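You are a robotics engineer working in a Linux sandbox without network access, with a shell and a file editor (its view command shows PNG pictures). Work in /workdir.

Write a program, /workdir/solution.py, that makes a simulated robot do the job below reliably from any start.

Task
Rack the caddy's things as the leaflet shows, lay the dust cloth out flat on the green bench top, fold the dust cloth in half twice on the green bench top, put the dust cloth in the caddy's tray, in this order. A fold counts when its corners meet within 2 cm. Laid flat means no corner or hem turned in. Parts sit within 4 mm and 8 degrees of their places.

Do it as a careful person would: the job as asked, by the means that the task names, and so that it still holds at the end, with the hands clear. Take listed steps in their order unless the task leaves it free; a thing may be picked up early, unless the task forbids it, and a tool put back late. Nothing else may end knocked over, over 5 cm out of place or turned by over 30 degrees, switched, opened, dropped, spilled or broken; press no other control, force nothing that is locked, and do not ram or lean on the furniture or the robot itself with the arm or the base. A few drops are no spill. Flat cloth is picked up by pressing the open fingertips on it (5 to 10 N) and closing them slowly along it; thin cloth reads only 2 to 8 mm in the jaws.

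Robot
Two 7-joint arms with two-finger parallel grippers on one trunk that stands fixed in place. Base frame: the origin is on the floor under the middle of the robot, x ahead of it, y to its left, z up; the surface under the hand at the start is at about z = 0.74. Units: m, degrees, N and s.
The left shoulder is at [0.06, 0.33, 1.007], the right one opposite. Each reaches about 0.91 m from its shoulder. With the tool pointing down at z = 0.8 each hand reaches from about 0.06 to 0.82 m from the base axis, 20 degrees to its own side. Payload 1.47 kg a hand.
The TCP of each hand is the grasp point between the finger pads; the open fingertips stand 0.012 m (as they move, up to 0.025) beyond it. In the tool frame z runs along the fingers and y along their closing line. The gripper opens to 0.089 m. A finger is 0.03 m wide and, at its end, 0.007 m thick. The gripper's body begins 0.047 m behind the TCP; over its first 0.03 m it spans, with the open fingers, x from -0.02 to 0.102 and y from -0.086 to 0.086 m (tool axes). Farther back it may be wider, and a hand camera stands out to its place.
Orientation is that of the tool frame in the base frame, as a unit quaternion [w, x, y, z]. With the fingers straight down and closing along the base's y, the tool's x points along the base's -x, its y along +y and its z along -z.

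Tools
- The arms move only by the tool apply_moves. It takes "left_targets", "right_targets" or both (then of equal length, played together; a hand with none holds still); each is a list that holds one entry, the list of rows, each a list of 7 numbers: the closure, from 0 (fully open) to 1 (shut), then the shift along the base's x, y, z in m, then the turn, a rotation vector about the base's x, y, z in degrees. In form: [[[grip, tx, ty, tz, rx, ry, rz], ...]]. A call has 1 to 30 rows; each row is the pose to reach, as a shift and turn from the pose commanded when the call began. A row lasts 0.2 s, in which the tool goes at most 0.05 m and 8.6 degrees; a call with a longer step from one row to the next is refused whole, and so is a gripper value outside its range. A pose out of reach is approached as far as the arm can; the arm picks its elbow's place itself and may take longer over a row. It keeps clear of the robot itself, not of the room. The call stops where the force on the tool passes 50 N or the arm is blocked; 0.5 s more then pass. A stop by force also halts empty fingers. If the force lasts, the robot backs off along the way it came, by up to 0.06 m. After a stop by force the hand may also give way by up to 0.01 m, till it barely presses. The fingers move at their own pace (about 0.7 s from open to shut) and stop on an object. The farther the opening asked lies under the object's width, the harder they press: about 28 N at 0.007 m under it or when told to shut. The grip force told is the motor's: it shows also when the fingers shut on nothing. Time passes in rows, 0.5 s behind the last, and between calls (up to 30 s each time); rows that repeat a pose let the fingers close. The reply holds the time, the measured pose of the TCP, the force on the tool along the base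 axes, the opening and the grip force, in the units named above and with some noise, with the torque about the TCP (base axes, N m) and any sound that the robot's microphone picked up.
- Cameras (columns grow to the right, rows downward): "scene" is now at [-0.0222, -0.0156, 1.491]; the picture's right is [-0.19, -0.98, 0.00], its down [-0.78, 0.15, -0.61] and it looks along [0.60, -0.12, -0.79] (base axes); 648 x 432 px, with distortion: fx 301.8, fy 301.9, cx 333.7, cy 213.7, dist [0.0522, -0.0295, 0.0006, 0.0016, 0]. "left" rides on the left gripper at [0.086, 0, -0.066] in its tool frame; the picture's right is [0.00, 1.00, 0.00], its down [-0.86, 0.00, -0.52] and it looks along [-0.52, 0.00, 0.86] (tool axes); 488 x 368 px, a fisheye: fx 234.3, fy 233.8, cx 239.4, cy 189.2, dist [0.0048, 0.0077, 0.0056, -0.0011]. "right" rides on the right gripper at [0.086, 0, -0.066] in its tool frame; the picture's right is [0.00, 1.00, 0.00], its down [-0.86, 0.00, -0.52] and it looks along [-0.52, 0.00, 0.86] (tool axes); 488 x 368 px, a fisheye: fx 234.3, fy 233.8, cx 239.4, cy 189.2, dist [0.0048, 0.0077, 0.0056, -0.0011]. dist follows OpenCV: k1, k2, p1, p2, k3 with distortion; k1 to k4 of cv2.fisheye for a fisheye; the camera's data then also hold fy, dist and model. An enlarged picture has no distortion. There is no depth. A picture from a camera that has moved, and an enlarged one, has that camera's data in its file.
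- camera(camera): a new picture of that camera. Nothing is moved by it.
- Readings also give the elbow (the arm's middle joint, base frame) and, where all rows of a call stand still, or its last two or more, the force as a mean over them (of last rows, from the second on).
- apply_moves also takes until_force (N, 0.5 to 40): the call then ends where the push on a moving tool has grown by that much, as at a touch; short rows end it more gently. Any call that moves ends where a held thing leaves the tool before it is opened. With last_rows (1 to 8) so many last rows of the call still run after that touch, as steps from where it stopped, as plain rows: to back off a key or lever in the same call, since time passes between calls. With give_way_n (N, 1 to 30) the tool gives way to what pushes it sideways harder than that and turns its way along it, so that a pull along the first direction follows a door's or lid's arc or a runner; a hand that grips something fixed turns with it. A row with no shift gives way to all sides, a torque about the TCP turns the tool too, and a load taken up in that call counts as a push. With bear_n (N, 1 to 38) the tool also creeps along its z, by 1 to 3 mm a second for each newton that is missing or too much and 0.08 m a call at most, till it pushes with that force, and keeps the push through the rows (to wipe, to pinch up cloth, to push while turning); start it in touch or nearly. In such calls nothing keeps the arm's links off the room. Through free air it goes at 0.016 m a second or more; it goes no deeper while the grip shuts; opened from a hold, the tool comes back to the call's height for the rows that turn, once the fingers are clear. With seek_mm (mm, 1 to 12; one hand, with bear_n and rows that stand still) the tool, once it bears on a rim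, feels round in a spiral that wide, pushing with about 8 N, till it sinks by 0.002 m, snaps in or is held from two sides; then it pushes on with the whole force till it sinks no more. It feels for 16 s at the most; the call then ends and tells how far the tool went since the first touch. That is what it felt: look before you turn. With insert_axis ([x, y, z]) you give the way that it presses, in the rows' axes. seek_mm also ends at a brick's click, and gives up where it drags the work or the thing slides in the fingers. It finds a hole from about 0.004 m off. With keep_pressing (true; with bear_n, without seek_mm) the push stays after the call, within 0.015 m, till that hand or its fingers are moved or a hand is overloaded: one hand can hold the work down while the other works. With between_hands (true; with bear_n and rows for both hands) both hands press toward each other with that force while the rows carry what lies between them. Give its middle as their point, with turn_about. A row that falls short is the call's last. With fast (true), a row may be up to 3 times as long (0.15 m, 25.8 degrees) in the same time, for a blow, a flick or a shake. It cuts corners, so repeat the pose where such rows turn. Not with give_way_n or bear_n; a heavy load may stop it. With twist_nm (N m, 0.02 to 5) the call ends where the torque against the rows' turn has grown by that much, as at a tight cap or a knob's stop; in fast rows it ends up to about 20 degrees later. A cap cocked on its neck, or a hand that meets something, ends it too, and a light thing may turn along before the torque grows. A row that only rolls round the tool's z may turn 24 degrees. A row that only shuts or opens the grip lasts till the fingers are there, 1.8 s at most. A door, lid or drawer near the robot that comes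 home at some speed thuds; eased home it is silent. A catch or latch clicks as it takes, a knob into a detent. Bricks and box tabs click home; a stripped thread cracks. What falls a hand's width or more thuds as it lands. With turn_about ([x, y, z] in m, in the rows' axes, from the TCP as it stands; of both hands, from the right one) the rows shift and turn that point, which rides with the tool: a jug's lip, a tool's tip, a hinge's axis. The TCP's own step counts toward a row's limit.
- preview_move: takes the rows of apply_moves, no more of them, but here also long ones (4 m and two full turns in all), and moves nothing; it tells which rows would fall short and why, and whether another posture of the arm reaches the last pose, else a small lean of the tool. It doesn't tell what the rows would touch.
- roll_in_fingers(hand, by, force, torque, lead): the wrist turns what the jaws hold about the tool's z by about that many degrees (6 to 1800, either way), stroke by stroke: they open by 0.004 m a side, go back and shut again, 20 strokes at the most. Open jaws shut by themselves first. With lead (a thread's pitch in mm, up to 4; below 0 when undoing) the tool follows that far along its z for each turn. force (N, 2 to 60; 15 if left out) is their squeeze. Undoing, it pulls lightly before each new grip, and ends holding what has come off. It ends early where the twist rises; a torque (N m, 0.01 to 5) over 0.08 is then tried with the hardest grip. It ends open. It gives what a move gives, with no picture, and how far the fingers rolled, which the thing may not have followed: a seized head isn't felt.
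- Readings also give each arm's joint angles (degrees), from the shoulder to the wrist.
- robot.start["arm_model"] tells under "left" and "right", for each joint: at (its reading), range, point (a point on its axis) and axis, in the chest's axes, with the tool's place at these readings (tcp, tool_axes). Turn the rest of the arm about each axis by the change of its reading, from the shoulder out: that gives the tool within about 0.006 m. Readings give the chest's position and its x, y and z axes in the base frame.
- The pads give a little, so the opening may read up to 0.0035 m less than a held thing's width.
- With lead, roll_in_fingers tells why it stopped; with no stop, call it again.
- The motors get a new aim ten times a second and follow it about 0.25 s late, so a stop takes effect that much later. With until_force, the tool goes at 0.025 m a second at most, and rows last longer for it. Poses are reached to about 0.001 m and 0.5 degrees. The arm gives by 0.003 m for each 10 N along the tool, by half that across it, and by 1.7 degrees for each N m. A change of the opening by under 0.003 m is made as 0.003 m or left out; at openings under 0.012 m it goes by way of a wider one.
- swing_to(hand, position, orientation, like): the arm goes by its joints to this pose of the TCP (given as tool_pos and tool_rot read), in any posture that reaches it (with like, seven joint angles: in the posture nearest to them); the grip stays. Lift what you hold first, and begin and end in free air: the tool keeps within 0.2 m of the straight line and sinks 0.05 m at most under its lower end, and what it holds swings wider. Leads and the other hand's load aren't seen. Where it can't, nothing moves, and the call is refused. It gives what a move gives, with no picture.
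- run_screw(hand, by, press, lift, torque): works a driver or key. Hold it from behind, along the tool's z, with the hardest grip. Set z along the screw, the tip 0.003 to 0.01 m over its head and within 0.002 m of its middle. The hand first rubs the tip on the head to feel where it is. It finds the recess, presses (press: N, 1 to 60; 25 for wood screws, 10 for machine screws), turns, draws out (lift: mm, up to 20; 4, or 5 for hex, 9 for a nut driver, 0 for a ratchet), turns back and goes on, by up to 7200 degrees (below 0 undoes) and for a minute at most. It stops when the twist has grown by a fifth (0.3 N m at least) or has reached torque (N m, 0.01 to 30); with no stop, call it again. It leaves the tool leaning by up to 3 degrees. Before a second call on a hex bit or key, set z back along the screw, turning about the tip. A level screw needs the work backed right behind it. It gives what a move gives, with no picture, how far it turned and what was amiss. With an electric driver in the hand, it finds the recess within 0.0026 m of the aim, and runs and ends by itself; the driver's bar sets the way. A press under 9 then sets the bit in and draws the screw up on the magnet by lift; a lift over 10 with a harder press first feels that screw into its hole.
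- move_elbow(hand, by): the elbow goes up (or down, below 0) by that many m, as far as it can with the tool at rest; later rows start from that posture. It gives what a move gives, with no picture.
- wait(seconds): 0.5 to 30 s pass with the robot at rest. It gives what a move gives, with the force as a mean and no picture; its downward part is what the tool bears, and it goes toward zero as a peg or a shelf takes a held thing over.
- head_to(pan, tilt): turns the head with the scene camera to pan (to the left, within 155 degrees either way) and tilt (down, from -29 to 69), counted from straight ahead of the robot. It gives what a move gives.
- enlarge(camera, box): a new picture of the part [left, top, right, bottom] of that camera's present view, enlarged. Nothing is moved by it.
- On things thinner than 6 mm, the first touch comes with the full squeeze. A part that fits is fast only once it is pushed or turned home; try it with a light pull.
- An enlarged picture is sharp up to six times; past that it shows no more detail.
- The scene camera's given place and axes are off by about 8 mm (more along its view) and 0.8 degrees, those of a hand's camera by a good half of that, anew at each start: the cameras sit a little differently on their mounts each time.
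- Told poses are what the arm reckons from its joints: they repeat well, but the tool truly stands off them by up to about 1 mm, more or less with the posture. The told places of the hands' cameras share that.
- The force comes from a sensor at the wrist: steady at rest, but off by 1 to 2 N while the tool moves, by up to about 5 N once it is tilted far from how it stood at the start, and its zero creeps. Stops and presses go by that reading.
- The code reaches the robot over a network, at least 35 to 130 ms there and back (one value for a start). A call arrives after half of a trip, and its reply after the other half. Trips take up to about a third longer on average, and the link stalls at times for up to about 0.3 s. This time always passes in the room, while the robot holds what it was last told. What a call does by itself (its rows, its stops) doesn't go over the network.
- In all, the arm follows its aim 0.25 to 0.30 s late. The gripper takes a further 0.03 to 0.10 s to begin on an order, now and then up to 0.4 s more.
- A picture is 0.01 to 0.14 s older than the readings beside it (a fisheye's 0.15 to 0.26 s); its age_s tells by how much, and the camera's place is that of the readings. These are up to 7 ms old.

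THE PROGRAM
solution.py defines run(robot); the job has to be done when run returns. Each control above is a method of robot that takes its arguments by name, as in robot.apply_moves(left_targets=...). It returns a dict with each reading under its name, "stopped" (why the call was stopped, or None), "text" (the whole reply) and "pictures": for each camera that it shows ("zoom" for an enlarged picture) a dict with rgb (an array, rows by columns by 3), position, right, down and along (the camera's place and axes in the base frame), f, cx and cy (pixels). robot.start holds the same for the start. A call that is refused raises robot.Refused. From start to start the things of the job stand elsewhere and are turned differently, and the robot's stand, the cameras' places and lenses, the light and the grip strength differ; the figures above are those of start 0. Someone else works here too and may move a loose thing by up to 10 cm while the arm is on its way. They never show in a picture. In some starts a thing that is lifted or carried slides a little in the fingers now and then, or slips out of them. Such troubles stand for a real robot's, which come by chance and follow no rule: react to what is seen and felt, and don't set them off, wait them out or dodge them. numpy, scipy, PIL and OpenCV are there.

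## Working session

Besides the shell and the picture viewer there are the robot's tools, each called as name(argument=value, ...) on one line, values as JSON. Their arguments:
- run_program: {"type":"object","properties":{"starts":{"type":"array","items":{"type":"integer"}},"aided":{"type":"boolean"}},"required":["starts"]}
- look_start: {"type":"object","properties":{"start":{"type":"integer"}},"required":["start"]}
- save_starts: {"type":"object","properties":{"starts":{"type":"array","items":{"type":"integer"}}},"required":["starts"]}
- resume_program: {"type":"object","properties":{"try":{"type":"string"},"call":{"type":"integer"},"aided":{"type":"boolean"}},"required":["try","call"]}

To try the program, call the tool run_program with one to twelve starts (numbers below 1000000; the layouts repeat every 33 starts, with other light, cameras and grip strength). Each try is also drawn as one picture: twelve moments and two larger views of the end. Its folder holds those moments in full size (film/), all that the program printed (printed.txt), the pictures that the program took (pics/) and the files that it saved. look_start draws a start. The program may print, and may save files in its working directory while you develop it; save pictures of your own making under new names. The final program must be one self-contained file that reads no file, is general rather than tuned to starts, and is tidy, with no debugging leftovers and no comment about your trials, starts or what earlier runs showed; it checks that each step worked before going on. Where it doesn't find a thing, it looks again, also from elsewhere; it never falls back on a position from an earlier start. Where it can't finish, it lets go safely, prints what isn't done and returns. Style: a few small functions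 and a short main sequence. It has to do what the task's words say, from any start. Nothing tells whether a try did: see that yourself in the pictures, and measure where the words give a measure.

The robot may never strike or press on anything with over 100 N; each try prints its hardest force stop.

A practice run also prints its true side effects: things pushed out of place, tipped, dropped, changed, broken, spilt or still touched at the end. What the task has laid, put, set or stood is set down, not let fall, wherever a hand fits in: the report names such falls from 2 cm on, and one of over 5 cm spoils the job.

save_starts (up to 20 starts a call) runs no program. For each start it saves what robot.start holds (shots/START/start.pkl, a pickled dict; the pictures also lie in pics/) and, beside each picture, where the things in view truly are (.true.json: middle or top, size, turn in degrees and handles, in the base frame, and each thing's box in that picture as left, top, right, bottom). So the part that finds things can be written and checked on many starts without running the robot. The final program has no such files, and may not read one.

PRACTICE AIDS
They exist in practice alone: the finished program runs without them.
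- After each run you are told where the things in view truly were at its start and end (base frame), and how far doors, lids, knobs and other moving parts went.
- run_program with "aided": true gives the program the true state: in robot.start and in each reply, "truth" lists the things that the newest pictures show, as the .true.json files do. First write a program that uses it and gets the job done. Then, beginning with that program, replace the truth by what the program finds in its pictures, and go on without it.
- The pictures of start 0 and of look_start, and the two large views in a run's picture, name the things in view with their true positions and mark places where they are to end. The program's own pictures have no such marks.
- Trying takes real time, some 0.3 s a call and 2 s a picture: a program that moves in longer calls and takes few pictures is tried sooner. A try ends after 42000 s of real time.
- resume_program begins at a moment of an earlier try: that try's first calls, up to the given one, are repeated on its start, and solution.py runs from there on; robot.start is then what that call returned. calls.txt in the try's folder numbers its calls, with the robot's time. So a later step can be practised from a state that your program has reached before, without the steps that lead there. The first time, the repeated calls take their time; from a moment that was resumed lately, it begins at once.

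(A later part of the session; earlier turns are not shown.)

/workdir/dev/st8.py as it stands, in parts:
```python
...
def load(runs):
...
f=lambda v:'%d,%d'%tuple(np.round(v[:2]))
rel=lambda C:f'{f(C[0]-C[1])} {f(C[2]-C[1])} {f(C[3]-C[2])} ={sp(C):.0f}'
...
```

run_program(starts=[212,227,230,209,201,217,218,224,221,210,214,60], aided=true)

```text
start 212: the program ran to its end; ended at 455 s after 233 calls; force stops 0; side effects: none; picture: runs/032_start212/film.png
truly, at the start (base frame, m): blue tester pot middle [0.634, -0.597, 0.774], turned 94.0 degrees; green tester pot middle [0.488, -0.607, 0.774], turned 94.0 degrees; red tester pot middle [0.478, -0.462, 0.774], turned 94.0 degrees; roller sleeve middle [0.551, -0.457, 0.796], turned 4.0 degrees; roller sleeve middle [0.624, -0.452, 0.796], turned 4.0 degrees; yellow edging tape middle [0.516, -0.532, 0.758], turned 4.0 degrees; purple edging tape middle [0.596, -0.527, 0.758], turned 4.0 degrees; sanding sponge middle [0.561, -0.602, 0.783], turned -86.0 degrees; dust cloth middle [0.44, 0.289, 0.757], its own corners [[0.544, 0.405, 0.745], [0.335, 0.383, 0.745], [0.323, 0.18, 0.755], [0.55, 0.196, 0.745]], 43% lying open; green bench top top [0.571, 0.03, 0.74], turned -90.0 degrees; caddy's tray top [0.556, -0.53, 0.746], turned 4.0 degrees; paint caddy middle [0.552, -0.473, 0.775], turned 4.0 degrees; leaflet middle [0.72, 0.08, 0.873], turned -94.0 degrees; cloth tray middle [0.441, 0.286, 0.748], turned -85.0 degrees
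truly, at the end (base frame, m): blue tester pot middle [0.475, -0.388, 0.774], turned 3.0 degrees; green tester pot middle [0.547, -0.382, 0.774], turned 13.0 degrees; red tester pot middle [0.618, -0.379, 0.774], turned 68.0 degrees; roller sleeve middle [0.453, -0.333, 0.816], turned 2.0 degrees; roller sleeve middle [0.632, -0.32, 0.816], turned 3.0 degrees; yellow edging tape middle [0.507, -0.329, 0.778], turned 53.0 degrees; purple edging tape middle [0.507, -0.329, 0.802], turned 23.0 degrees; sanding sponge middle [0.573, -0.325, 0.783], turned 3.0 degrees; dust cloth middle [0.57, -0.533, 0.763], its own corners [[0.512, -0.481, 0.747], [0.503, -0.467, 0.747], [0.488, -0.442, 0.747], [0.49, -0.446, 0.753]], 24% lying open; green bench top top [0.571, 0.03, 0.74], turned -90.0 degrees; caddy's tray top [0.556, -0.53, 0.746], turned 4.0 degrees

start 227: the program ran to its end; ended at 498 s after 261 calls; force stops 0; side effects: none; picture: runs/032_start227/film.png
truly, at the start (base frame, m): blue tester pot middle [0.651, -0.517, 0.774], turned 36.0 degrees; green tester pot middle [0.566, -0.398, 0.774], turned 36.0 degrees; red tester pot middle [0.685, -0.313, 0.774], turned 36.0 degrees; roller sleeve middle [0.727, -0.372, 0.796], turned -54.0 degrees; roller sleeve middle [0.77, -0.432, 0.796], turned -54.0 degrees; yellow edging tape middle [0.644, -0.382, 0.758], turned -54.0 degrees; purple edging tape middle [0.691, -0.448, 0.758], turned -54.0 degrees; sanding sponge middle [0.609, -0.458, 0.783], turned -144.0 degrees; dust cloth middle [0.658, 0.351, 0.757], its own corners [[0.757, 0.471, 0.745], [0.549, 0.441, 0.745], [0.545, 0.237, 0.755], [0.772, 0.262, 0.745]], 43% lying open; green bench top top [0.821, 0.03, 0.74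], turned -90.0 degrees; caddy's tray top [0.668, -0.415, 0.746], turned -54.0 degrees; cloth tray middle [0.659, 0.349, 0.748], turned -83.0 degrees
truly, at the end (base frame, m): blue tester pot middle [0.731, -0.258, 0.774], turned -46.0 degrees; green tester pot middle [0.776, -0.315, 0.774], turned -39.0 degrees; red tester pot middle [0.821, -0.371, 0.774], turned 13.0 degrees; roller sleeve middle [0.764, -0.209, 0.816], turned -44.0 degrees; roller sleeve middle [0.877, -0.35, 0.816], turned -41.0 degrees; yellow edging tape middle [0.798, -0.251, 0.778], turned 6.0 degrees; purple edging tape middle [0.799, -0.251, 0.802], turned -40.0 degrees; sanding sponge middle [0.839, -0.302, 0.783], turned -51.0 degrees; dust cloth middle [0.676, -0.386, 0.754], its own corners [[0.665, -0.278, 0.747], [0.666, -0.285, 0.749], [0.673, -0.286, 0.75], [0.682, -0.289, 0.754]], 25% lying open; green bench top top [0.821, 0.03, 0.74], turned -90.0 degrees; caddy's tray top [0.663, -0.407, 0.746], turned -51.0 degrees

start 230: the program ran to its end; ended at 582 s after 280 calls; force stops 0; side effects: none; picture: runs/032_start230/film.png
truly, at the start (base frame, m): blue tester pot middle [0.47, -0.366, 0.774], turned -74.0 degrees; green tester pot middle [0.61, -0.324, 0.774], turned -74.0 degrees; red tester pot middle [0.651, -0.465, 0.774], turned -74.0 degrees; roller sleeve middle [0.581, -0.485, 0.796], turned -164.0 degrees; roller sleeve middle [0.511, -0.506, 0.796], turned -164.0 degrees; yellow edging tape middle [0.599, -0.404, 0.758], turned -164.0 degrees; purple edging tape middle [0.522, -0.426, 0.758], turned -164.0 degrees; sanding sponge middle [0.54, -0.345, 0.783], turned 106.0 degrees; dust cloth middle [0.523, 0.187, 0.757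], its own corners [[0.637, 0.294, 0.745], [0.427, 0.292, 0.745], [0.396, 0.09, 0.755], [0.624, 0.085, 0.745]], 43% lying open; green bench top top [0.671, -0.12, 0.74], turned -90.0 degrees; caddy's tray top [0.56, -0.415, 0.746], turned -164.0 degrees; cloth tray middle [0.523, 0.185, 0.748], turned -91.0 degrees; leaflet middle [0.827, -0.033, 0.873], turned -96.0 degrees
truly, at the end (base frame, m): blue tester pot middle [0.667, -0.539, 0.774], turned -74.0 degrees; green tester pot middle [0.599, -0.559, 0.774], turned 11.0 degrees; red tester pot middle [0.53, -0.579, 0.774], turned -28.0 degrees; roller sleeve middle [0.529, -0.638, 0.816], turned -161.0 degrees; roller sleeve middle [0.7, -0.587, 0.816], turned -162.0 degrees; yellow edging tape middle [0.648, -0.603, 0.778], turned 173.0 degrees; purple edging tape middle [0.648, -0.603, 0.802], turned 174.0 degrees; sanding sponge middle [0.586, -0.622, 0.783], turned -163.0 degrees; dust cloth middle [0.571, -0.421, 0.754], its own corners [[0.608, -0.315, 0.747], [0.601, -0.321, 0.749], [0.618, -0.318, 0.747], [0.613, -0.327, 0.753]], 25% lying open; green bench top top [0.671, -0.12, 0.74], turned -90.0 degrees; caddy's tray top [0.557, -0.417, 0.746], turned -164.0 degrees

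start 209: the program ran to its end; ended at 502 s after 249 calls; force stops 0; side effects: none; picture: runs/032_start209/film.png
truly, at the start (base frame, m): blue tester pot middle [0.413, -0.173, 0.774], turned -38.0 degrees; green tester pot middle [0.502, -0.058, 0.774], turned -38.0 degrees; red tester pot middle [0.617, -0.147, 0.774], turned -38.0 degrees; roller sleeve middle [0.573, -0.205, 0.796], turned -128.0 degrees; roller sleeve middle [0.528, -0.262, 0.796], turned -128.0 degrees; yellow edging tape middle [0.539, -0.128, 0.758], turned -128.0 degrees; purple edging tape middle [0.49, -0.192, 0.758], turned -128.0 degrees; sanding sponge middle [0.457, -0.116, 0.783], turned 142.0 degrees; dust cloth middle [0.618, 0.216, 0.757], its own corners [[0.719, 0.336, 0.745], [0.51, 0.308, 0.745], [0.504, 0.105, 0.755], [0.731, 0.127, 0.745]], 42% lying open; green bench top top [0.671, -0.02, 0.74], turned -90.0 degrees; caddy's tray top [0.515, -0.16, 0.746], turned -128.0 degrees; paint caddy middle [0.56, -0.195, 0.775], turned -128.0 degrees; cloth tray middle [0.619, 0.214, 0.748], turned -84.0 degrees
truly, at the end (base frame, m): blue tester pot middle [0.682, -0.199, 0.774], turned 47.0 degrees; green tester pot middle [0.639, -0.257, 0.774], turned 41.0 degrees; red tester pot middle [0.596, -0.315, 0.774], turned 7.0 degrees; roller sleeve middle [0.63, -0.362, 0.816], turned -130.0 degrees; roller sleeve middle [0.737, -0.217, 0.816], turned -131.0 degrees; yellow edging tape middle [0.705, -0.262, 0.778], turned -151.0 degrees; purple edging tape middle [0.705, -0.261, 0.802], turned -128.0 degrees; sanding sponge middle [0.665, -0.314, 0.783], turned 53.0 degrees; dust cloth middle [0.522, -0.147, 0.757], its own corners [[0.503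, -0.05, 0.747], [0.496, -0.057, 0.749], [0.504, -0.05, 0.749], [0.503, -0.052, 0.752]], 22% lying open; green bench top top [0.671, -0.02, 0.74], turned -90.0 degrees; caddy's tray top [0.521, -0.168, 0.746], turned -127.0 degrees

start 201: the program ran to its end; ended at 527 s after 270 calls; force stops 0; side effects: none; picture: runs/032_start201/film.png
truly, at the start (base frame, m): blue tester pot middle [0.771, -0.338, 0.774], turned 156.0 degrees; green tester pot middle [0.711, -0.471, 0.774], turned 156.0 degrees; red tester pot middle [0.578, -0.412, 0.774], turned 156.0 degrees; roller sleeve middle [0.608, -0.345, 0.796], turned 66.0 degrees; roller sleeve middle [0.637, -0.279, 0.796], turned 66.0 degrees; yellow edging tape middle [0.658, -0.412, 0.758], turned 66.0 degrees; purple edging tape middle [0.691, -0.338, 0.758], turned 66.0 degrees; sanding sponge middle [0.741, -0.404, 0.783], turned -24.0 degrees; dust cloth middle [0.586, 0.356, 0.757], its own corners [[0.717, 0.442, 0.745], [0.509, 0.475, 0.745], [0.445, 0.281, 0.755], [0.668, 0.238, 0.745]], 43% lying open; green bench top top [0.721, 0.08, 0.74], turned -90.0 degrees; caddy's tray top [0.674, -0.375, 0.746], turned 66.0 degrees
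truly, at the end (base frame, m): blue tester pot middle [0.509, -0.383, 0.774], turned 67.0 degrees; green tester pot middle [0.539, -0.318, 0.774], turned 73.0 degrees; red tester pot middle [0.569, -0.252, 0.774], turned 121.0 degrees; roller sleeve middle [0.451, -0.376, 0.816], turned 67.0 degrees; roller sleeve middle [0.526, -0.212, 0.816], turned 65.0 degrees; yellow edging tape middle [0.473, -0.326, 0.778], turned 113.0 degrees; purple edging tape middle [0.473, -0.326, 0.802], turned 83.0 degrees; sanding sponge middle [0.502, -0.267, 0.783], turned 66.0 degrees; dust cloth middle [0.679, -0.38, 0.752], its own corners [[0.784, -0.346, 0.747], [0.774, -0.34, 0.749], [0.777, -0.344, 0.749], [0.775, -0.346, 0.754]], 25% lying open; green bench top top [0.721, 0.08, 0.74], turned -90.0 degrees; caddy's tray top [0.672, -0.379, 0.746], turned 65.0 degrees

start 217: the program ran to its end; ended at 568 s after 273 calls; force stops 0; side effects: none; picture: runs/032_start217/film.png
truly, at the start (base frame, m): blue tester pot middle [0.523, -0.328, 0.774], turned -118.0 degrees; green tester pot middle [0.652, -0.396, 0.774], turned -118.0 degrees; red tester pot middle [0.584, -0.525, 0.774], turned -118.0 degrees; roller sleeve middle [0.52, -0.491, 0.796], turned 152.0 degrees; roller sleeve middle [0.455, -0.457, 0.796], turned 152.0 degrees; yellow edging tape middle [0.589, -0.445, 0.758], turned 152.0 degrees; purple edging tape middle [0.518, -0.408, 0.758], turned 152.0 degrees; sanding sponge middle [0.588, -0.362, 0.783], turned 62.0 degrees; dust cloth middle [0.611, 0.321, 0.757], its own corners [[0.735, 0.415, 0.745], [0.525, 0.434, 0.745], [0.475, 0.236, 0.755], [0.701, 0.208, 0.745]], 43% lying open; green bench top top [0.771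, -0.02, 0.74], turned -90.0 degrees; caddy's tray top [0.554, -0.426, 0.746], turned 152.0 degrees; paint caddy middle [0.527, -0.477, 0.775], turned 152.0 degrees
truly, at the end (base frame, m): blue tester pot middle [0.547, -0.59, 0.774], turned 64.0 degrees; green tester pot middle [0.483, -0.557, 0.774], turned 54.0 degrees; red tester pot middle [0.42, -0.521, 0.774], turned 55.0 degrees; roller sleeve middle [0.538, -0.648, 0.816], turned 155.0 degrees; roller sleeve middle [0.379, -0.564, 0.816], turned 154.0 degrees; yellow edging tape middle [0.49, -0.622, 0.778], turned 124.0 degrees; purple edging tape middle [0.491, -0.622, 0.802], turned 145.0 degrees; sanding sponge middle [0.43, -0.593, 0.783], turned -27.0 degrees; dust cloth middle [0.556, -0.418, 0.754], its own corners [[0.523, -0.317, 0.747], [0.518, -0.326, 0.749], [0.519, -0.324, 0.75], [0.528, -0.323, 0.753]], 24% lying open; green bench top top [0.771, -0.02, 0.74], turned -90.0 degrees; caddy's tray top [0.554, -0.426, 0.746], turned 152.0 degrees

start 218: the program ran to its end; ended at 611 s after 312 calls; force stops 0; side effects: none; picture: runs/032_start218/film.png
truly, at the start (base frame, m): blue tester pot middle [0.787, -0.318, 0.774], turned 178.0 degrees; green tester pot middle [0.781, -0.463, 0.774], turned 178.0 degrees; red tester pot middle [0.636, -0.458, 0.774], turned 178.0 degrees; roller sleeve middle [0.638, -0.385, 0.796], turned 88.0 degrees; roller sleeve middle [0.641, -0.312, 0.796], turned 88.0 degrees; yellow edging tape middle [0.71, -0.428, 0.758], turned 88.0 degrees; purple edging tape middle [0.713, -0.348, 0.758], turned 88.0 degrees; sanding sponge middle [0.784, -0.39, 0.783], turned -2.0 degrees; dust cloth middle [0.533, 0.374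, 0.757], its own corners [[0.66, 0.465, 0.745], [0.451, 0.49, 0.745], [0.394, 0.294, 0.755], [0.619, 0.26, 0.745]], 43% lying open; green bench top top [0.671, 0.03, 0.74], turned -90.0 degrees; caddy's tray top [0.711, -0.388, 0.746], turned 88.0 degrees; paint caddy middle [0.654, -0.386, 0.775], turned 88.0 degrees
truly, at the end (base frame, m): blue tester pot middle [0.557, -0.455, 0.774], turned -82.0 degrees; green tester pot middle [0.558, -0.383, 0.774], turned -93.0 degrees; red tester pot middle [0.559, -0.312, 0.774], turned -89.0 degrees; roller sleeve middle [0.504, -0.294, 0.816], turned 92.0 degrees; roller sleeve middle [0.501, -0.472, 0.816], turned 79.0 degrees; yellow edging tape middle [0.5, -0.418, 0.778], turned 56.0 degrees; purple edging tape middle [0.501, -0.417, 0.802], turned 79.0 degrees; sanding sponge middle [0.501, -0.353, 0.783], turned 89.0 degrees; dust cloth middle [0.717, -0.394, 0.755], its own corners [[0.784, -0.308, 0.747], [0.775, -0.311, 0.75], [0.788, -0.312, 0.747], [0.784, -0.317, 0.752]], 23% lying open; green bench top top [0.671, 0.03, 0.74], turned -90.0 degrees; caddy's tray top [0.706, -0.385, 0.746], turned 89.0 degrees

start 224: the program ran to its end; ended at 507 s after 265 calls; force stops 0; side effects: none; picture: runs/032_start224/film.png
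truly, at the start (base frame, m): blue tester pot middle [0.507, -0.251, 0.774], turned 4.0 degrees; green tester pot middle [0.496, -0.105, 0.774], turned 4.0 degrees; red tester pot middle [0.642, -0.095, 0.774], turned 4.0 degrees; roller sleeve middle [0.647, -0.168, 0.796], turned -86.0 degrees; roller sleeve middle [0.652, -0.24, 0.796], turned -86.0 degrees; yellow edging tape middle [0.571, -0.133, 0.758], turned -86.0 degrees; purple edging tape middle [0.577, -0.213, 0.758], turned -86.0 degrees; sanding sponge middle [0.501, -0.178, 0.783], turned -176.0 degrees; dust cloth middle [0.643, 0.312, 0.757], its own corners [[0.699, 0.457, 0.745], [0.51, 0.363, 0.745], [0.571, 0.168, 0.755], [0.778, 0.263, 0.745]], 43% lying open; green bench top top [0.721, 0.03, 0.74], turned -90.0 degrees; caddy's tray top [0.574, -0.173, 0.746], turned -86.0 degrees; cloth tray middle [0.644, 0.31, 0.748], turned -65.0 degrees; paint caddy middle [0.631, -0.169, 0.775], turned -86.0 degrees
truly, at the end (base frame, m): blue tester pot middle [0.705, -0.085, 0.774], turned 102.0 degrees; green tester pot middle [0.715, -0.157, 0.774], turned 90.0 degrees; red tester pot middle [0.723, -0.229, 0.774], turned 90.0 degrees; roller sleeve middle [0.758, -0.06, 0.816], turned -76.0 degrees; roller sleeve middle [0.781, -0.238, 0.816], turned -78.0 degrees; yellow edging tape middle [0.766, -0.114, 0.778], turned -108.0 degrees; purple edging tape middle [0.766, -0.114, 0.802], turned -89.0 degrees; sanding sponge middle [0.776, -0.179, 0.783], turned -83.0 degrees; dust cloth middle [0.558, -0.157, 0.756], its own corners [[0.471, -0.103, 0.747], [0.474, -0.106, 0.749], [0.477, -0.104, 0.749], [0.484, -0.095, 0.752]], 23% lying open; green bench top top [0.721, 0.03, 0.74],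 turned -90.0 degrees; caddy's tray top [0.568, -0.175, 0.746], turned -83.0 degrees

start 221: the program ran to its end; ended at 543 s after 286 calls; force stops 0; side effects: none; picture: runs/032_start221/film.png
truly, at the start (base frame, m): blue tester pot middle [0.722, -0.531, 0.774], turned 70.0 degrees; green tester pot middle [0.584, -0.481, 0.774], turned 70.0 degrees; red tester pot middle [0.634, -0.344, 0.774], turned 70.0 degrees; roller sleeve middle [0.703, -0.369, 0.796], turned -20.0 degrees; roller sleeve middle [0.771, -0.394, 0.796], turned -20.0 degrees; yellow edging tape middle [0.64, -0.424, 0.758], turned -20.0 degrees; purple edging tape middle [0.716, -0.451, 0.758], turned -20.0 degrees; sanding sponge middle [0.653, -0.506, 0.783], turned -110.0 degrees; dust cloth middle [0.64, 0.154, 0.757], its own corners [[0.772, 0.238, 0.745], [0.564, 0.274, 0.745], [0.498, 0.081, 0.755], [0.721, 0.035, 0.745]], 43% lying open; green bench top top [0.771, -0.12, 0.74], turned -90.0 degrees; caddy's tray top [0.678, -0.437, 0.746], turned -20.0 degrees; cloth tray middle [0.64, 0.152, 0.748], turned -101.0 degrees; paint caddy middle [0.697, -0.384, 0.775], turned -20.0 degrees
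truly, at the end (base frame, m): blue tester pot middle [0.659, -0.276, 0.774], turned -20.0 degrees; green tester pot middle [0.727, -0.302, 0.774], turned -13.0 degrees; red tester pot middle [0.796, -0.327, 0.774], turned 41.0 degrees; roller sleeve middle [0.663, -0.217, 0.816], turned -19.0 degrees; roller sleeve middle [0.832, -0.28, 0.816], turned -16.0 degrees; yellow edging tape middle [0.713, -0.236, 0.778], turned 27.0 degrees; purple edging tape middle [0.714, -0.236, 0.802], turned -2.0 degrees; sanding sponge middle [0.774, -0.259, 0.783], turned -20.0 degrees; dust cloth middle [0.669, -0.414, 0.758], its own corners [[0.617, -0.328, 0.757], [0.615, -0.335, 0.763], [0.623, -0.326, 0.764], [0.626, -0.328, 0.764]], 22% lying open; green bench top top [0.771, -0.12, 0.74], turned -90.0 degrees; caddy's tray top [0.677, -0.438, 0.746], turned -20.0 degrees

start 210: the program ran to its end; ended at 493 s after 253 calls; force stops 0; side effects: none; picture: runs/032_start210/film.png
truly, at the start (base frame, m): blue tester pot middle [0.621, -0.763, 0.774], turned 63.0 degrees; green tester pot middle [0.49, -0.697, 0.774], turned 63.0 degrees; red tester pot middle [0.556, -0.567, 0.774], turned 63.0 degrees; roller sleeve middle [0.621, -0.6, 0.796], turned -27.0 degrees; roller sleeve middle [0.686, -0.633, 0.796], turned -27.0 degrees; yellow edging tape middle [0.553, -0.647, 0.758], turned -27.0 degrees; purple edging tape middle [0.624, -0.683, 0.758], turned -27.0 degrees; sanding sponge middle [0.556, -0.73, 0.783], turned -117.0 degrees; dust cloth middle [0.605, 0.165, 0.757], its own corners [[0.709, 0.282, 0.745], [0.5, 0.261, 0.745], [0.487, 0.057, 0.755], [0.714, 0.072, 0.745]], 42% lying open; green bench top top [0.721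, -0.12, 0.74], turned -90.0 degrees; caddy's tray top [0.588, -0.665, 0.746], turned -27.0 degrees; cloth tray middle [0.605, 0.163, 0.748], turned -85.0 degrees; paint caddy middle [0.614, -0.614, 0.775], turned -27.0 degrees
truly, at the end (base frame, m): blue tester pot middle [0.591, -0.5, 0.774], turned -28.0 degrees; green tester pot middle [0.655, -0.533, 0.774], turned -18.0 degrees; red tester pot middle [0.719, -0.566, 0.774], turned -48.0 degrees; roller sleeve middle [0.6, -0.443, 0.816], turned -28.0 degrees; roller sleeve middle [0.761, -0.525, 0.816], turned -29.0 degrees; yellow edging tape middle [0.648, -0.466, 0.778], turned 23.0 degrees; purple edging tape middle [0.648, -0.467, 0.802], turned -6.0 degrees; sanding sponge middle [0.707, -0.496, 0.783], turned -27.0 degrees; dust cloth middle [0.591, -0.645, 0.755], its own corners [[0.544, -0.549, 0.747], [0.544, -0.556, 0.749], [0.558, -0.547, 0.749], [0.565, -0.549, 0.751]], 24% lying open; green bench top top [0.721, -0.12, 0.74], turned -90.0 degrees; caddy's tray top [0.589, -0.665, 0.746], turned -27.0 degrees

start 214: the program ran to its end; ended at 484 s after 258 calls; force stops 0; side effects: none; picture: runs/032_start214/film.png
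truly, at the start (base frame, m): blue tester pot middle [0.531, -0.4, 0.774], turned -81.0 degrees; green tester pot middle [0.676, -0.377, 0.774], turned -81.0 degrees; red tester pot middle [0.699, -0.521, 0.774], turned -81.0 degrees; roller sleeve middle [0.627, -0.533, 0.796], turned -171.0 degrees; roller sleeve middle [0.554, -0.544, 0.796], turned -171.0 degrees; yellow edging tape middle [0.655, -0.454, 0.758], turned -171.0 degrees; purple edging tape middle [0.575, -0.467, 0.758], turned -171.0 degrees; sanding sponge middle [0.603, -0.389, 0.783], turned 99.0 degrees; dust cloth middle [0.597, 0.217, 0.757], its own corners [[0.739, 0.282, 0.745], [0.537, 0.345, 0.745], [0.446, 0.163, 0.755], [0.661, 0.088, 0.745]], 43% lying open; green bench top top [0.721, -0.12, 0.74], turned -90.0 degrees; caddy's tray top [0.615, -0.461, 0.746], turned -171.0 degrees; cloth tray middle [0.596, 0.214, 0.748], turned -109.0 degrees; paint caddy middle [0.624, -0.517, 0.775], turned -171.0 degrees
truly, at the end (base frame, m): blue tester pot middle [0.711, -0.598, 0.774], turned 4.0 degrees; green tester pot middle [0.64, -0.609, 0.774], turned -6.0 degrees; red tester pot middle [0.569, -0.618, 0.774], turned -34.0 degrees; roller sleeve middle [0.737, -0.65, 0.816], turned -173.0 degrees; roller sleeve middle [0.559, -0.676, 0.816], turned -173.0 degrees; yellow edging tape middle [0.683, -0.659, 0.778], turned 161.0 degrees; purple edging tape middle [0.683, -0.659, 0.802], turned 137.0 degrees; sanding sponge middle [0.618, -0.668, 0.783], turned 8.0 degrees; dust cloth middle [0.639, -0.439, 0.757], its own corners [[0.688, -0.347, 0.747], [0.68, -0.351, 0.749], [0.684, -0.353, 0.75], [0.691, -0.358, 0.752]], 22% lying open; green bench top top [0.721, -0.12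, 0.74], turned -90.0 degrees; caddy's tray top [0.619, -0.462, 0.746], turned -172.0 degrees

start 60: the program ran to its end; ended at 493 s after 255 calls; force stops 0; side effects: none; picture: runs/032_start60/film.png
truly, at the start (base frame, m): blue tester pot middle [0.552, -0.232, 0.774], turned -120.0 degrees; green tester pot middle [0.679, -0.304, 0.774], turned -120.0 degrees; red tester pot middle [0.607, -0.431, 0.774], turned -120.0 degrees; roller sleeve middle [0.543, -0.395, 0.796], turned 150.0 degrees; roller sleeve middle [0.48, -0.359, 0.796], turned 150.0 degrees; yellow edging tape middle [0.614, -0.351, 0.758], turned 150.0 degrees; purple edging tape middle [0.544, -0.311, 0.758], turned 150.0 degrees; sanding sponge middle [0.615, -0.268, 0.783], turned 60.0 degrees; dust cloth middle [0.653, 0.314, 0.757], its own corners [[0.779, 0.406, 0.745], [0.569, 0.428, 0.745], [0.516, 0.231, 0.755], [0.742, 0.2, 0.745]], 43% lying open; green bench top top [0.671, -0.02, 0.74], turned -90.0 degrees; caddy's tray top [0.579, -0.331, 0.746], turned 150.0 degrees; paint caddy middle [0.551, -0.381, 0.775], turned 150.0 degrees
truly, at the end (base frame, m): blue tester pot middle [0.572, -0.5, 0.774], turned -30.0 degrees; green tester pot middle [0.51, -0.465, 0.774], turned -41.0 degrees; red tester pot middle [0.448, -0.43, 0.774], turned -73.0 degrees; roller sleeve middle [0.405, -0.469, 0.816], turned 152.0 degrees; roller sleeve middle [0.561, -0.557, 0.816], turned 152.0 degrees; yellow edging tape middle [0.514, -0.532, 0.778], turned 125.0 degrees; purple edging tape middle [0.514, -0.532, 0.802], turned 146.0 degrees; sanding sponge middle [0.456, -0.499, 0.783], turned -30.0 degrees; dust cloth middle [0.587, -0.321, 0.757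], its own corners [[0.554, -0.224, 0.747], [0.549, -0.23, 0.749], [0.555, -0.229, 0.749], [0.557, -0.225, 0.753]], 23% lying open; green bench top top [0.671, -0.02, 0.74], turned -90.0 degrees; caddy's tray top [0.582, -0.335, 0.746], turned 151.0 degrees
```

```bash
cd /workdir; dev/py st8.py 032; dev/py br.py 032 | cut -c1-260 | grep '=='; dev/py cu.py 032 212,210,230,224,227,218 2>&1 | tail -2; cat dev/cu.py
```

```text
032/201 0 S 3,10 1,5 F -5,1 : 3,10 0,1 8,4 =14 | I -77,76 : 0,12 1,5 4,-1 =12 z [1 3 3 8] H12
032/209 0 S 3,9 3,5 F -2,1 : 3,9 -1,1 8,5 =12 | I -78,75 : 2,9 2,9 2,-2 =9 z [1 2 3 7] H10
032/210 0 S 3,8 5,3 F -1,1 : 3,8 1,7 9,1 =13 | I -89,76 : -5,6 7,14 8,1 =22 z [1 3 3 5] H22
032/212 0 S 2,9 1,2 F -1,0 : 2,9 -7,-3 12,2 =15 | I -48,67 : 8,-15 -14,26 2,-5 =47 z [1 1 1 7] H47
032/214 0 S 2,7 0,2 F -3,2 : 2,8 -3,-4 7,7 =16 | I -103,75 : -2,8 2,3 6,6 =13 z [1 3 4 7] H13
032/217 0 S 4,10 1,3 F -3,4 : 4,10 -1,-3 7,5 =16 | I -79,71 : 0,11 0,3 8,5 =12 z [1 3 4 7] H12
032/218 0 S 0,10 1,3 F -5,0 : 1,9 0,10 7,-4 =10 | I -76,67 : -3,9 1,12 5,-4 =12 z [1 4 1 6] H13
032/221 0 S 2,10 2,5 F -3,2 : 2,10 2,1 7,2 =13 | I -95,76 : 1,7 5,11 4,0 =14 z [10 17 18 18] H12
032/224 0 S 3,9 -2,1 F -1,5 : 3,8 1,-8 8,8 =18 | I -91,79 : -2,4 3,2 9,8 =16 z [1 3 4 6] H16
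032/227 0 S 1,8 1,0 F -2,3 : 1,7 3,-4 8,6 =15 | I -95,78 : -6,4 6,4 8,6 =22 z [1 3 4 8] H21
032/230 0 S 3,9 3,4 F -10,-4 : 2,9 -1,6 12,1 =14 | I -80,67 : -3,10 1,18 9,-7 =18 z [1 3 1 7] H17
032/60 0 S 3,8 -1,1 F -2,3 : 3,8 2,-4 4,5 =14 | I -77,76 : 0,8 4,5 1,4 =11 z [1 3 3 7] H10
0 F 12 [ 2.4  8.8 -0.3  0.   8.1  3.5 14.1] [0.9 0.9 2.6 5.1 2.1 3.1 1.9]
0 I 12 [-0.8  6.1  1.5  9.3  5.5  0.9 17.4] [3.5 6.8 5.1 7.  2.8 4.7 9.6]
== 201(3) 0 take8 lay d85 d11 
== 209(11) 0 take8 lay d74 d11 
== 210(12) 0 take8 lay d82 d11 
== 212(14) 0 take8 lay d91 d12 
== 214(16) 0 take9 ~ !LOST t=83.4 r:[0.6185, -0.6534, 0.8373] [64.0, 0.0, 0.0] F[0.1, 0.1, 0 lay d87 d11 
== 217(19) 0 take8 nudged lay d82 d12 
== 218(20) 0 take10 !PUT BACK t=250.0 r:[0.5048, -0.4649, 0.8063] [1.0, 0.0, -0.0] F[-0.3,  ~ !LOST t=313.5 r:[0.5056, -0.3918, 0.8348] [-9.0, 0.0, -0.0] F[-0.5, -0. lay d83 d12 
== 221(23) 0 take8 lay d87 d10 d12 
== 224(26) 0 take8 lay d77 d13 
== 227(29) 0 take8 lay d83 d13 
== 230(32) 0 take9 ~ !LOST t=72.6 r:[0.6519, -0.5995, 0.8379] [71.0, 0.0, 0.0] F[0.0, -0.1,  lay d87 d11 
== 60(27) 0 take8 lay d84 d14 
"""cu.py RUN starts: close-ups of the packet on the bench and in the tray"""
import cv2,numpy as np,glob,sys,json
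a=[];b=[]
for s in sys.argv[2].split(','):
    P=[p for p in sorted(glob.glob(f'/workdir/runs/{sys.argv[1]}_start{s}/pics/*_zoom.png')) if json.load(open(p[:-3]+'json'))['f']>550 and cv2.imread(p).shape[1]<600]
    for r,p in zip((a,b),P[-2:]): r.append(cv2.putText(cv2.resize(cv2.imread(p),(320,320),interpolation=cv2.INTER_AREA),s,(4,22),0,.8,(255,255,255),2))
cv2.imwrite('/tmp/a.png',np.vstack([np.hstack(a),np.hstack(b)]))
```

View /tmp/a.png

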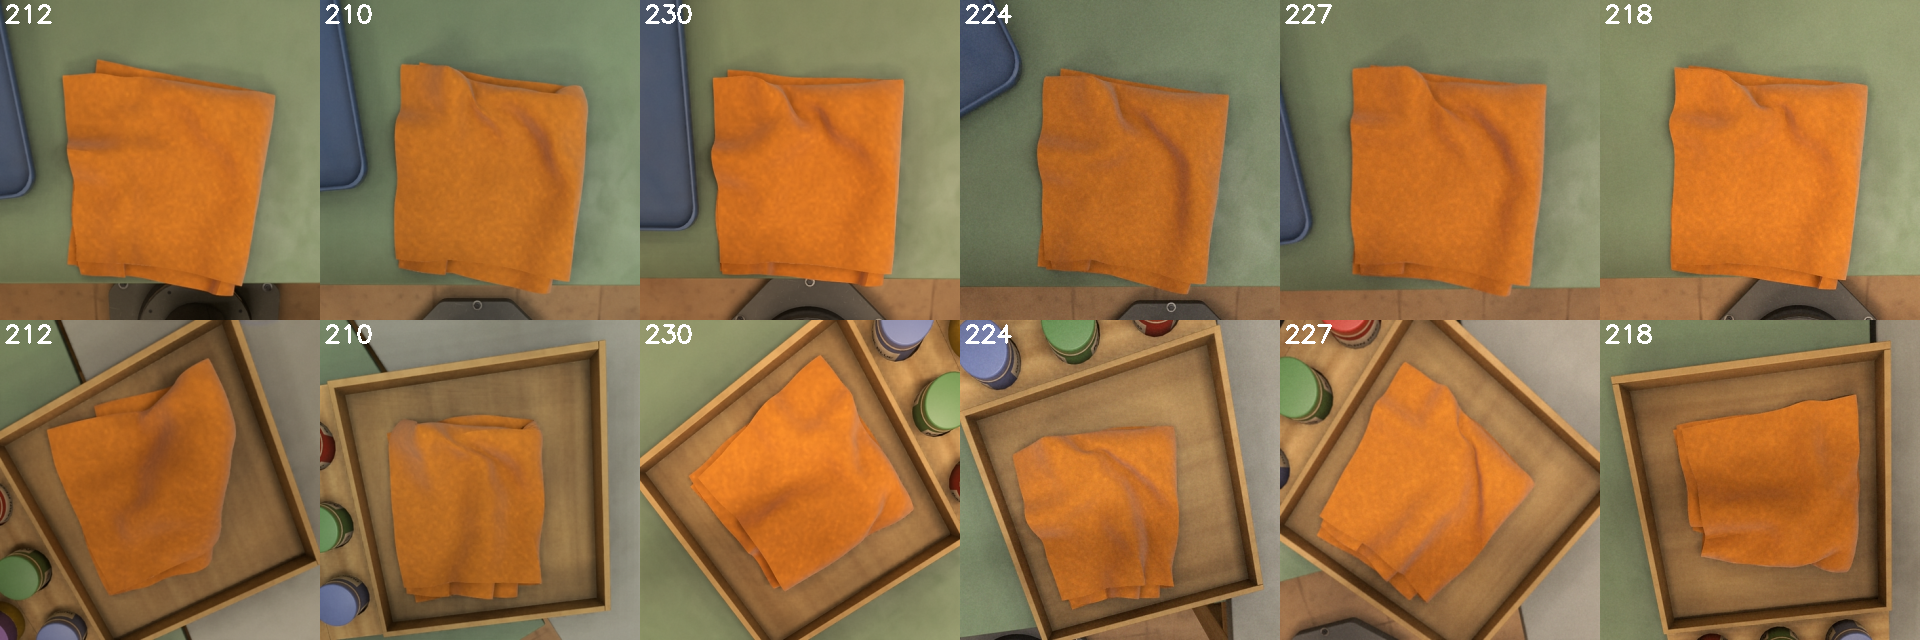

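```bash
cd /workdir; cat > dev/l.py <<'E'
from st8 import *
R=load(['027','028','029','032'])
for r in sorted([r for r in R if 'I' in r],key=lambda r:r['I'][1][0]):
    run,s=r['s'].split('/'); L=open(f'/workdir/runs/{run}_start{s}/log.txt').read().split('\n')
    h=[l for l in L if l.startswith('hem')][-1]; m=re.search(r'r:(\[.*?\]) (\[.*?\]).* w(\S+) g(\S+)',h); p=json.loads(m[1]); z=[l for l in L if l.startswith('zone')][0].split()
    x0=float(z[-1]); P=r['P']
    print(r['s'],r['v'],'jut',(-P[:,0]).astype(int),'inset',(P[:,1]-1000*p[1]).round().astype(int),'tipx',round(1000*(p[0]-x0)),'lean',json.loads(m[2])[1],'w',m[3],'| P',rel(P),'| I',f(r['I'][1]),rel(r['I']))
E
dev/py l.py; tail -22 runs/032_start214/calls.txt | cut -c1-250
```

```text
028/27 0 jut [22 25 28 19] inset [29 19 22 29] tipx -1 lean 52.0 w 0.0059 | P 3,10 -3,3 9,7 =14 | I -108,71 -3,7 6,12 9,6 =23
029/73 A0 jut [23 25 28 21] inset [30 22 14 21] tipx -1 lean 52.0 w 0.0059 | P 2,8 -3,-8 7,7 =19 | I -106,77 -1,9 0,-3 4,7 =13
032/214 0 jut [22 24 28 21] inset [29 21 19 27] tipx -1 lean 52.0 w 0.0057 | P 2,8 -4,-2 7,8 =15 | I -103,75 -2,8 2,3 6,6 =13
027/66 0 jut [25 27 22 13] inset [32 20 23 31] tipx 3 lean 52.0 w 0.0061 | P 2,12 5,3 9,8 =18 | I -102,74 -5,7 5,4 8,8 =19
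032/221 0 jut [26 27 26 19] inset [32 22 24 27] tipx 3 lean 52.0 w 0.0057 | P 1,10 1,2 7,3 =15 | I -95,76 1,7 5,11 4,0 =14
032/227 0 jut [23 25 23 14] inset [32 26 24 30] tipx 3 lean 52.0 w 0.0061 | P 2,7 2,-1 9,6 =15 | I -95,78 -6,4 6,4 8,6 =22
027/69 0 jut [23 25 25 19] inset [25 16 16 27] tipx -2 lean 51.0 w 0.006 | P 2,9 0,0 6,11 =13 | I -93,67 1,14 4,5 3,10 =17
029/71 B1 jut [23 23 25 24] inset [31 22 25 26] tipx -3 lean 51.0 w 0.0056 | P 0,9 -2,3 1,1 =10 | I -93,70 -1,12 0,7 1,-1 =12
029/76 B1 jut [20 23 24 18] inset [34 25 21 27] tipx 1 lean 52.0 w 0.0056 | P 3,9 -1,-4 6,6 =14 | I -93,77 0,8 0,-1 5,6 =11
029/21 B1 jut [23 24 26 16] inset [32 25 21 28] tipx 2 lean 52.0 w 0.0049 | P 1,7 -2,-4 10,7 =14 | I -92,77 -1,7 -1,4 11,2 =12
029/75 A1 jut [21 21 24  0] inset [32 24 22 34] tipx 3 lean 52.0 w 0.006 | P 0,8 -3,-2 24,13 =28 | I -91,76 -3,6 -2,0 23,11 =26
032/224 0 jut [23 26 24 16] inset [34 25 20 29] tipx 2 lean 51.0 w 0.0059 | P 3,9 2,-5 8,9 =18 | I -91,79 -2,4 3,2 9,8 =16
029/64 A1 jut [18 20 22 13] inset [30 16 23 31] tipx -2 lean 51.0 w 0.0065 | P 2,14 -2,7 9,8 =17 | I -90,68 5,15 0,8 6,10 =19
032/210 0 jut [20 22 21 13] inset [28 20 27 29] tipx 3 lean 52.0 w 0.0055 | P 2,8 1,7 8,2 =13 | I -89,76 -5,6 7,14 8,1 =22
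029/84 A1 jut [11 13 22 18] inset [33 23 13 13] tipx 0 lean 51.0 w 0.0051 | P 2,10 -9,-10 4,0 =23 | I -88,70 -1,9 -6,-5 3,0 =17
027/72 0 jut [22 22 28 20] inset [28 17 18 14] tipx -2 lean 52.0 w 0.0072 | P 0,11 -6,1 8,-4 =16 | I -82,80 -2,9 -5,0 7,-4 =15
028/17 0 jut [22 24 26 21] inset [26 15 18 28] tipx 2 lean 51.0 w 0.0057 | P 2,11 -2,3 5,10 =14 | I -82,71 1,9 0,7 4,7 =15
027/111 1 jut [15 17 24 19] inset [34 26 31 28] tipx 4 lean 52.0 w 0.0051 | P 2,8 -7,5 5,-3 =10 | I -81,77 2,8 -7,7 3,-5 =10
027/131 1 jut [20 21 24 15] inset [29 20 20 32] tipx -1 lean 51.0 w 0.0064 | P 1,9 -3,0 9,12 =15 | I -81,69 -2,8 -1,6 8,8 =16
027/44 1 jut [22 22 22 13] inset [29 19 24 33] tipx -4 lean 51.0 w 0.006 | P 0,10 0,5 9,9 =17 | I -81,66 -3,9 4,8 6,10 =21
029/58 A0 jut [21 22 23 14] inset [29 19 25 32] tipx 0 lean 52.0 w 0.006 | P 1,10 -1,6 9,7 =16 | I -81,72 1,9 1,10 8,6 =18
028/70 0 jut [23 22 23 14] inset [25 17 19 30] tipx -2 lean 52.0 w 0.006 | P -1,8 -1,2 9,11 =16 | I -80,70 -1,7 4,5 7,9 =18
029/63 B0 jut [21 22 23 18] inset [31 21 31 28] tipx -1 lean 51.0 w 0.0055 | P 1,10 -1,10 5,-3 =11 | I -80,74 -1,7 -1,13 2,-5 =13
032/230 0 jut [24 26 24 16] inset [26 17 30 27] tipx -4 lean 51.0 w 0.0061 | P 2,9 2,13 8,-3 =16 | I -80,67 -3,10 1,18 9,-7 =18
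028/15 0 jut [18 20 22 16] inset [30 20 16 23] tipx 4 lean 52.0 w 0.0056 | P 2,10 -2,-4 6,7 =15 | I -79,73 1,13 1,2 1,3 =13
028/24 0 jut [18 20 25 18] inset [25 18 16 28] tipx 2 lean 51.0 w 0.0061 | P 2,7 -5,-2 7,12 =14 | I -79,69 0,10 -3,4 3,12 =16
029/79 B0 jut [19 22 24 17] inset [32 23 22 25] tipx -2 lean 51.0 w 0.006 | P 3,9 -2,-1 7,3 =13 | I -79,73 0,11 0,3 5,3 =11
032/217 0 jut [20 23 25 17] inset [30 20 19 25] tipx -2 lean 52.0 w 0.006 | P 3,10 -2,-1 8,6 =13 | I -79,71 0,11 0,3 8,5 =12
032/209 0 jut [21 25 26 19] inset [30 20 23 28] tipx 2 lean 52.0 w 0.0056 | P 4,10 -1,3 7,5 =14 | I -78,75 2,9 2,9 2,-2 =9
027/108 1 jut [15 18 23 18] inset [35 23 19 21] tipx 2 lean 52.0 w 0.0059 | P 3,12 -5,-4 5,2 =18 | I -77,71 2,12 -4,-4 2,5 =17
029/74 B0 jut [18 21 25 17] inset [30 22 17 23] tipx -2 lean 51.0 w 0.0061 | P 3,8 -4,-5 8,6 =16 | I -77,75 4,9 -1,0 5,5 =11
032/201 0 jut [22 25 27 19] inset [33 23 24 28] tipx -2 lean 51.0 w 0.0063 | P 3,10 -2,1 8,4 =14 | I -77,76 0,12 1,5 4,-1 =12
032/60 0 jut [22 25 23 20] inset [32 23 21 27] tipx -1 lean 52.0 w 0.0059 | P 3,9 2,-2 3,6 =14 | I -77,76 0,8 4,5 1,4 =11
028/22 0 jut [21 21 22 15] inset [30 21 27 22] tipx 3 lean 52.0 w 0.0077 | P 0,9 -1,6 7,-5 =12 | I -76,78 -5,6 -3,5 5,-8 =13
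032/218 0 jut [20 20 20 14] inset [29 20 32 28] tipx -3 lean 51.0 w 0.0059 | P 0,9 0,12 6,-4 =12 | I -76,67 -3,9 1,12 5,-4 =12
027/2 0 jut [15 17 26 16] inset [35 27 28 27] tipx -1 lean 51.0 w 0.0055 | P 2,8 -9,1 10,-1 =14 | I -75,79 2,10 -6,9 7,-4 =11
028/30 0 jut [ 9 13 23 15] inset [32 22 12 19] tipx 0 lean 51.0 w 0.0056 | P 4,10 -10,-10 8,7 =25 | I -75,73 1,7 -7,-6 6,6 =19
027/41 1 jut [13 15 21 20] inset [36 27 34 22] tipx -1 lean 51.0 w 0.0076 | P 2,9 -6,7 1,-12 =18 | I -73,79 1,7 -3,10 -4,-16 =18
028/31 0 jut [11 12 20 17] inset [35 25 22 17] tipx -3 lean 51.0 w 0.0053 | P 1,10 -8,-3 3,-5 =20 | I -73,73 0,11 -7,-2 2,-9 =24
027/109 1 jut [12 17 24 11] inset [34 24 24 33] tipx -2 lean 51.0 w 0.0055 | P 5,10 -7,0 13,9 =16 | I -72,73 7,9 -3,2 13,11 =17
032/212 0 jut [16 17 24 13] inset [32 23 25 26] tipx -2 lean 29.0 w 0.0043 | P 1,9 -7,2 11,1 =12 | I -48,67 8,-15 -14,26 2,-5 =47
237 445.4 s apply_moves
238 451.6 s apply_moves
239 456.6 s apply_moves
240 457.5 s apply_moves
241 461.7 s apply_moves
242 463.6 s apply_moves
243 463.6 s enlarge
244 463.7 s camera
245 463.8 s enlarge
246 466.4 s apply_moves
247 466.5 s camera
248 467.7 s apply_moves
249 469.1 s apply_moves
250 470.3 s apply_moves
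251 472.1 s apply_moves
252 473.0 s apply_moves
253 474.5 s apply_moves
254 477.7 s apply_moves
255 477.8 s camera
256 480.6 s swing_to
257 483.8 s swing_to
258 483.9 s camera
```

```bash
cd /workdir; for s in 212 214 210; do sed -n '/^FOLD2/,$p' runs/032_start$s/log.txt | grep -v survey | grep -v cerr | cut -c1-190; grep -B3 '^FOLD2' runs/032_start$s/log.txt | cut -c1-190; echo; done; sed -n '/^FOLD2/,$p' runs/029_start75/log.txt | grep true | cut -c1-190; for d in runs/02[4-9]_start{14,47,80}; do [ -f $d/log.txt ] && echo $d && grep -h '^hem\|^INTRAY' $d/log.txt | cut -c1-170; done
```

```text
FOLD2
seen t 398.2 c [82. 51.] size [171. 162.] yaw -8.3 area 0.24 dent 178
   true [[14, 143, 1], [12, 134, 3], [5, 131, 3], [17, 133, 7]] top 0.765 open 0.27 spread 15
seen t 411.3 c [58. 55.] size [172. 165.] yaw -3.0 area 0.245 dent 175
   true [[-16, 142, 1], [-17, 133, 2], [-24, 135, 4], [-13, 136, 8]] top 0.765 open 0.27 spread 11
PUSHED
hem t=422.1 r:[0.2495, 0.1098, 0.752] [90.0, 29.0, 0.0] F[2.5, -0.4, 8.8] T[0.03, -0.27, -0.02] w0.0043 g23.5 
INTRAY t 449.2 true [[-40, 52, 1], [-48, 67, 1], [-62, 93, 1], [-60, 88, 7]] top 0.806 open 0.24 spread 46
HOME t 454.6 true [[-40, 52, 1], [-48, 67, 1], [-62, 93, 1], [-60, 88, 7]] top 0.806 open 0.24 spread 46
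hem t=363.9 l:[0.2506, -0.1806, 0.7515] [90.0, 29.0, -0.0] F[2.2, 0.1, 2.9] T[0.02, -0.04, -0.02] w0.0026 g23.6 
seen t 390.1 c [83. 51.] size [171. 162.] yaw -8.7 area 0.239 dent 178
   true [[14, 143, 1], [12, 134, 3], [5, 131, 3], [17, 133, 7]] top 0.765 open 0.27 spread 15
FOLD2

FOLD2
seen t 416.7 c [83.  1.] size [167. 160.] yaw -8.1 area 0.225 dent 180
   true [[12, 88, 1], [10, 80, 3], [7, 76, 10], [14, 83, 8]] top 0.769 open 0.26 spread 13
seen t 429.5 c [54.  5.] size [167. 160.] yaw -4.9 area 0.229 dent 180
   true [[-22, 86, -6], [-24, 78, -1], [-28, 76, 3], [-21, 84, 6]] top 0.77 open 0.26 spread 12
PUSHED
hem t=440.5 r:[0.3996, 0.0573, 0.7471] [90.0, 52.0, 0.0] F[2.7, -0.4, 8.8] T[-0.06, -0.34, 0.0] w0.0057 g27.5 
INTRAY t 463.6 true [[-83, -105, 1], [-75, -103, 3], [-78, -101, 4], [-84, -95, 7]] top 0.787 open 0.22 spread 12
HOME t 483.8 true [[-84, -104, 1], [-76, -101, 3], [-80, -99, 4], [-86, -93, 6]] top 0.786 open 0.22 spread 13
hem t=385.9 l:[0.3998, -0.236, 0.7465] [90.0, 51.0, 0.0] F[1.0, 0.6, 5.8] T[0.03, -0.3, -0.06] w0.0029 g27.7 
seen t 409.6 c [83.  2.] size [167. 160.] yaw -8.1 area 0.226 dent 180
   true [[12, 88, 1], [10, 80, 3], [7, 76, 10], [14, 83, 8]] top 0.769 open 0.26 spread 13
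FOLD2

FOLD2
seen t 422.2 c [ 85. -64.] size [167. 160.] yaw -8.1 area 0.23 dent 180
   true [[14, 21, 1], [11, 13, 3], [12, 20, 4], [21, 21, 6]] top 0.772 open 0.26 spread 13
seen t 435.3 c [ 57. -61.] size [168. 161.] yaw -3.6 area 0.232 dent 179
   true [[-20, 18, 0], [-22, 10, 2], [-21, 17, 3], [-13, 19, 5]] top 0.772 open 0.26 spread 13
PUSHED
SHORT right grip_hem [ 0.399 -0.012  0.742 90.    50.354  0.     0.   ] 0.008 1 [36.8, 20.6, 22.3, 141.2, -106.3, 50.5, 62.7]
hem t=446.4 r:[0.4041, -0.0102, 0.7483] [90.0, 52.0, 0.0] F[0.5, -1.9, 6.3] T[0.04, -0.36, 0.14] w0.0055 g26.9 
INTRAY t 473.1 true [[-94, 82, 1], [-89, 76, 3], [-82, 90, 3], [-74, 91, 5]] top 0.789 open 0.24 spread 21
HOME t 492.6 true [[-93, 83, 1], [-90, 77, 3], [-81, 91, 3], [-74, 92, 5]] top 0.788 open 0.24 spread 22
hem t=390.6 l:[0.4022, -0.2972, 0.7481] [90.0, 45.0, -0.0] F[2.2, 0.4, 6.0] T[0.0, -0.28, -0.01] w0.0032 g26.9 
seen t 414.4 c [ 85. -63.] size [168. 160.] yaw -8.4 area 0.23 dent 180
   true [[14, 21, 1], [11, 13, 3], [12, 20, 4], [21, 21, 6]] top 0.772 open 0.26 spread 13
FOLD2

   true [[15, 110, 1], [14, 102, 3], [9, 98, 7], [17, 104, 8]] top 0.767 open 0.24 spread 13
   true [[-21, 109, -1], [-21, 101, 1], [-24, 99, 1], [0, 112, 7]] top 0.764 open 0.25 spread 27
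INTRAY t 450.9 true [[-94, 82, 1], [-91, 76, 3], [-93, 76, 4], [-70, 87, 8]] top 0.777 open 0.23 spread 26
HOME t 469.0 true [[-94, 84, 1], [-91, 78, 3], [-92, 77, 4], [-70, 88, 8]] top 0.777 open 0.24 spread 25
runs/024_start14
hem t=387.6 l:[0.252, -0.1883, 0.7505] [90.0, 28.0, 0.0] F[0.3, 0.3, 2.6] T[-0.06, -0.32, -0.02] w0.0032 g28.2 
hem t=445.7 r:[0.2475, 0.1173, 0.7499] [90.0, 28.0, 0.0] F[1.5, 0.5, 4.5] T[-0.03, 0.02, -0.01] w0.0064 g12.7 
INTRAY t 472.1 true [[-61, 86, 1], [-67, 77, 4], [-72, 80, 6], [-50, 89, 6]] top 0.79 open 0.22 spread 23
runs/025_start14
hem t=393.2 l:[0.2493, -0.1884, 0.7516] [90.0, 28.0, -0.0] F[0.7, -0.2, 0.0] T[0.01, -0.21, -0.02] w0.0028 g27.7 
hem t=463.4 r:[0.2477, 0.0988, 0.7498] [90.0, 28.0, -0.0] F[1.9, -0.4, 5.1] T[0.01, 0.05, -0.01] w0.006 g27.7 
INTRAY t 489.9 true [[-65, 81, 1], [-65, 75, 15], [-64, 87, 16], [-57, 98, 13]] top 0.779 open 0.24 spread 25
runs/024_start47
hem t=353.2 l:[0.2531, -0.181, 0.7514] [90.0, 29.0, 0.0] F[1.6, -0.4, 4.7] T[0.14, -0.18, 0.04] w0.0032 g27.8 
hem t=414.0 r:[0.2479, 0.099, 0.7497] [90.0, 28.0, 0.0] F[0.8, 0.2, 4.6] T[0.01, -0.15, -0.03] w0.0072 g11.9 
INTRAY t 441.5 true [[-70, 89, 1], [-63, 87, 3], [-60, 86, 4], [-56, 90, 8]] top 0.772 open 0.25 spread 16
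```

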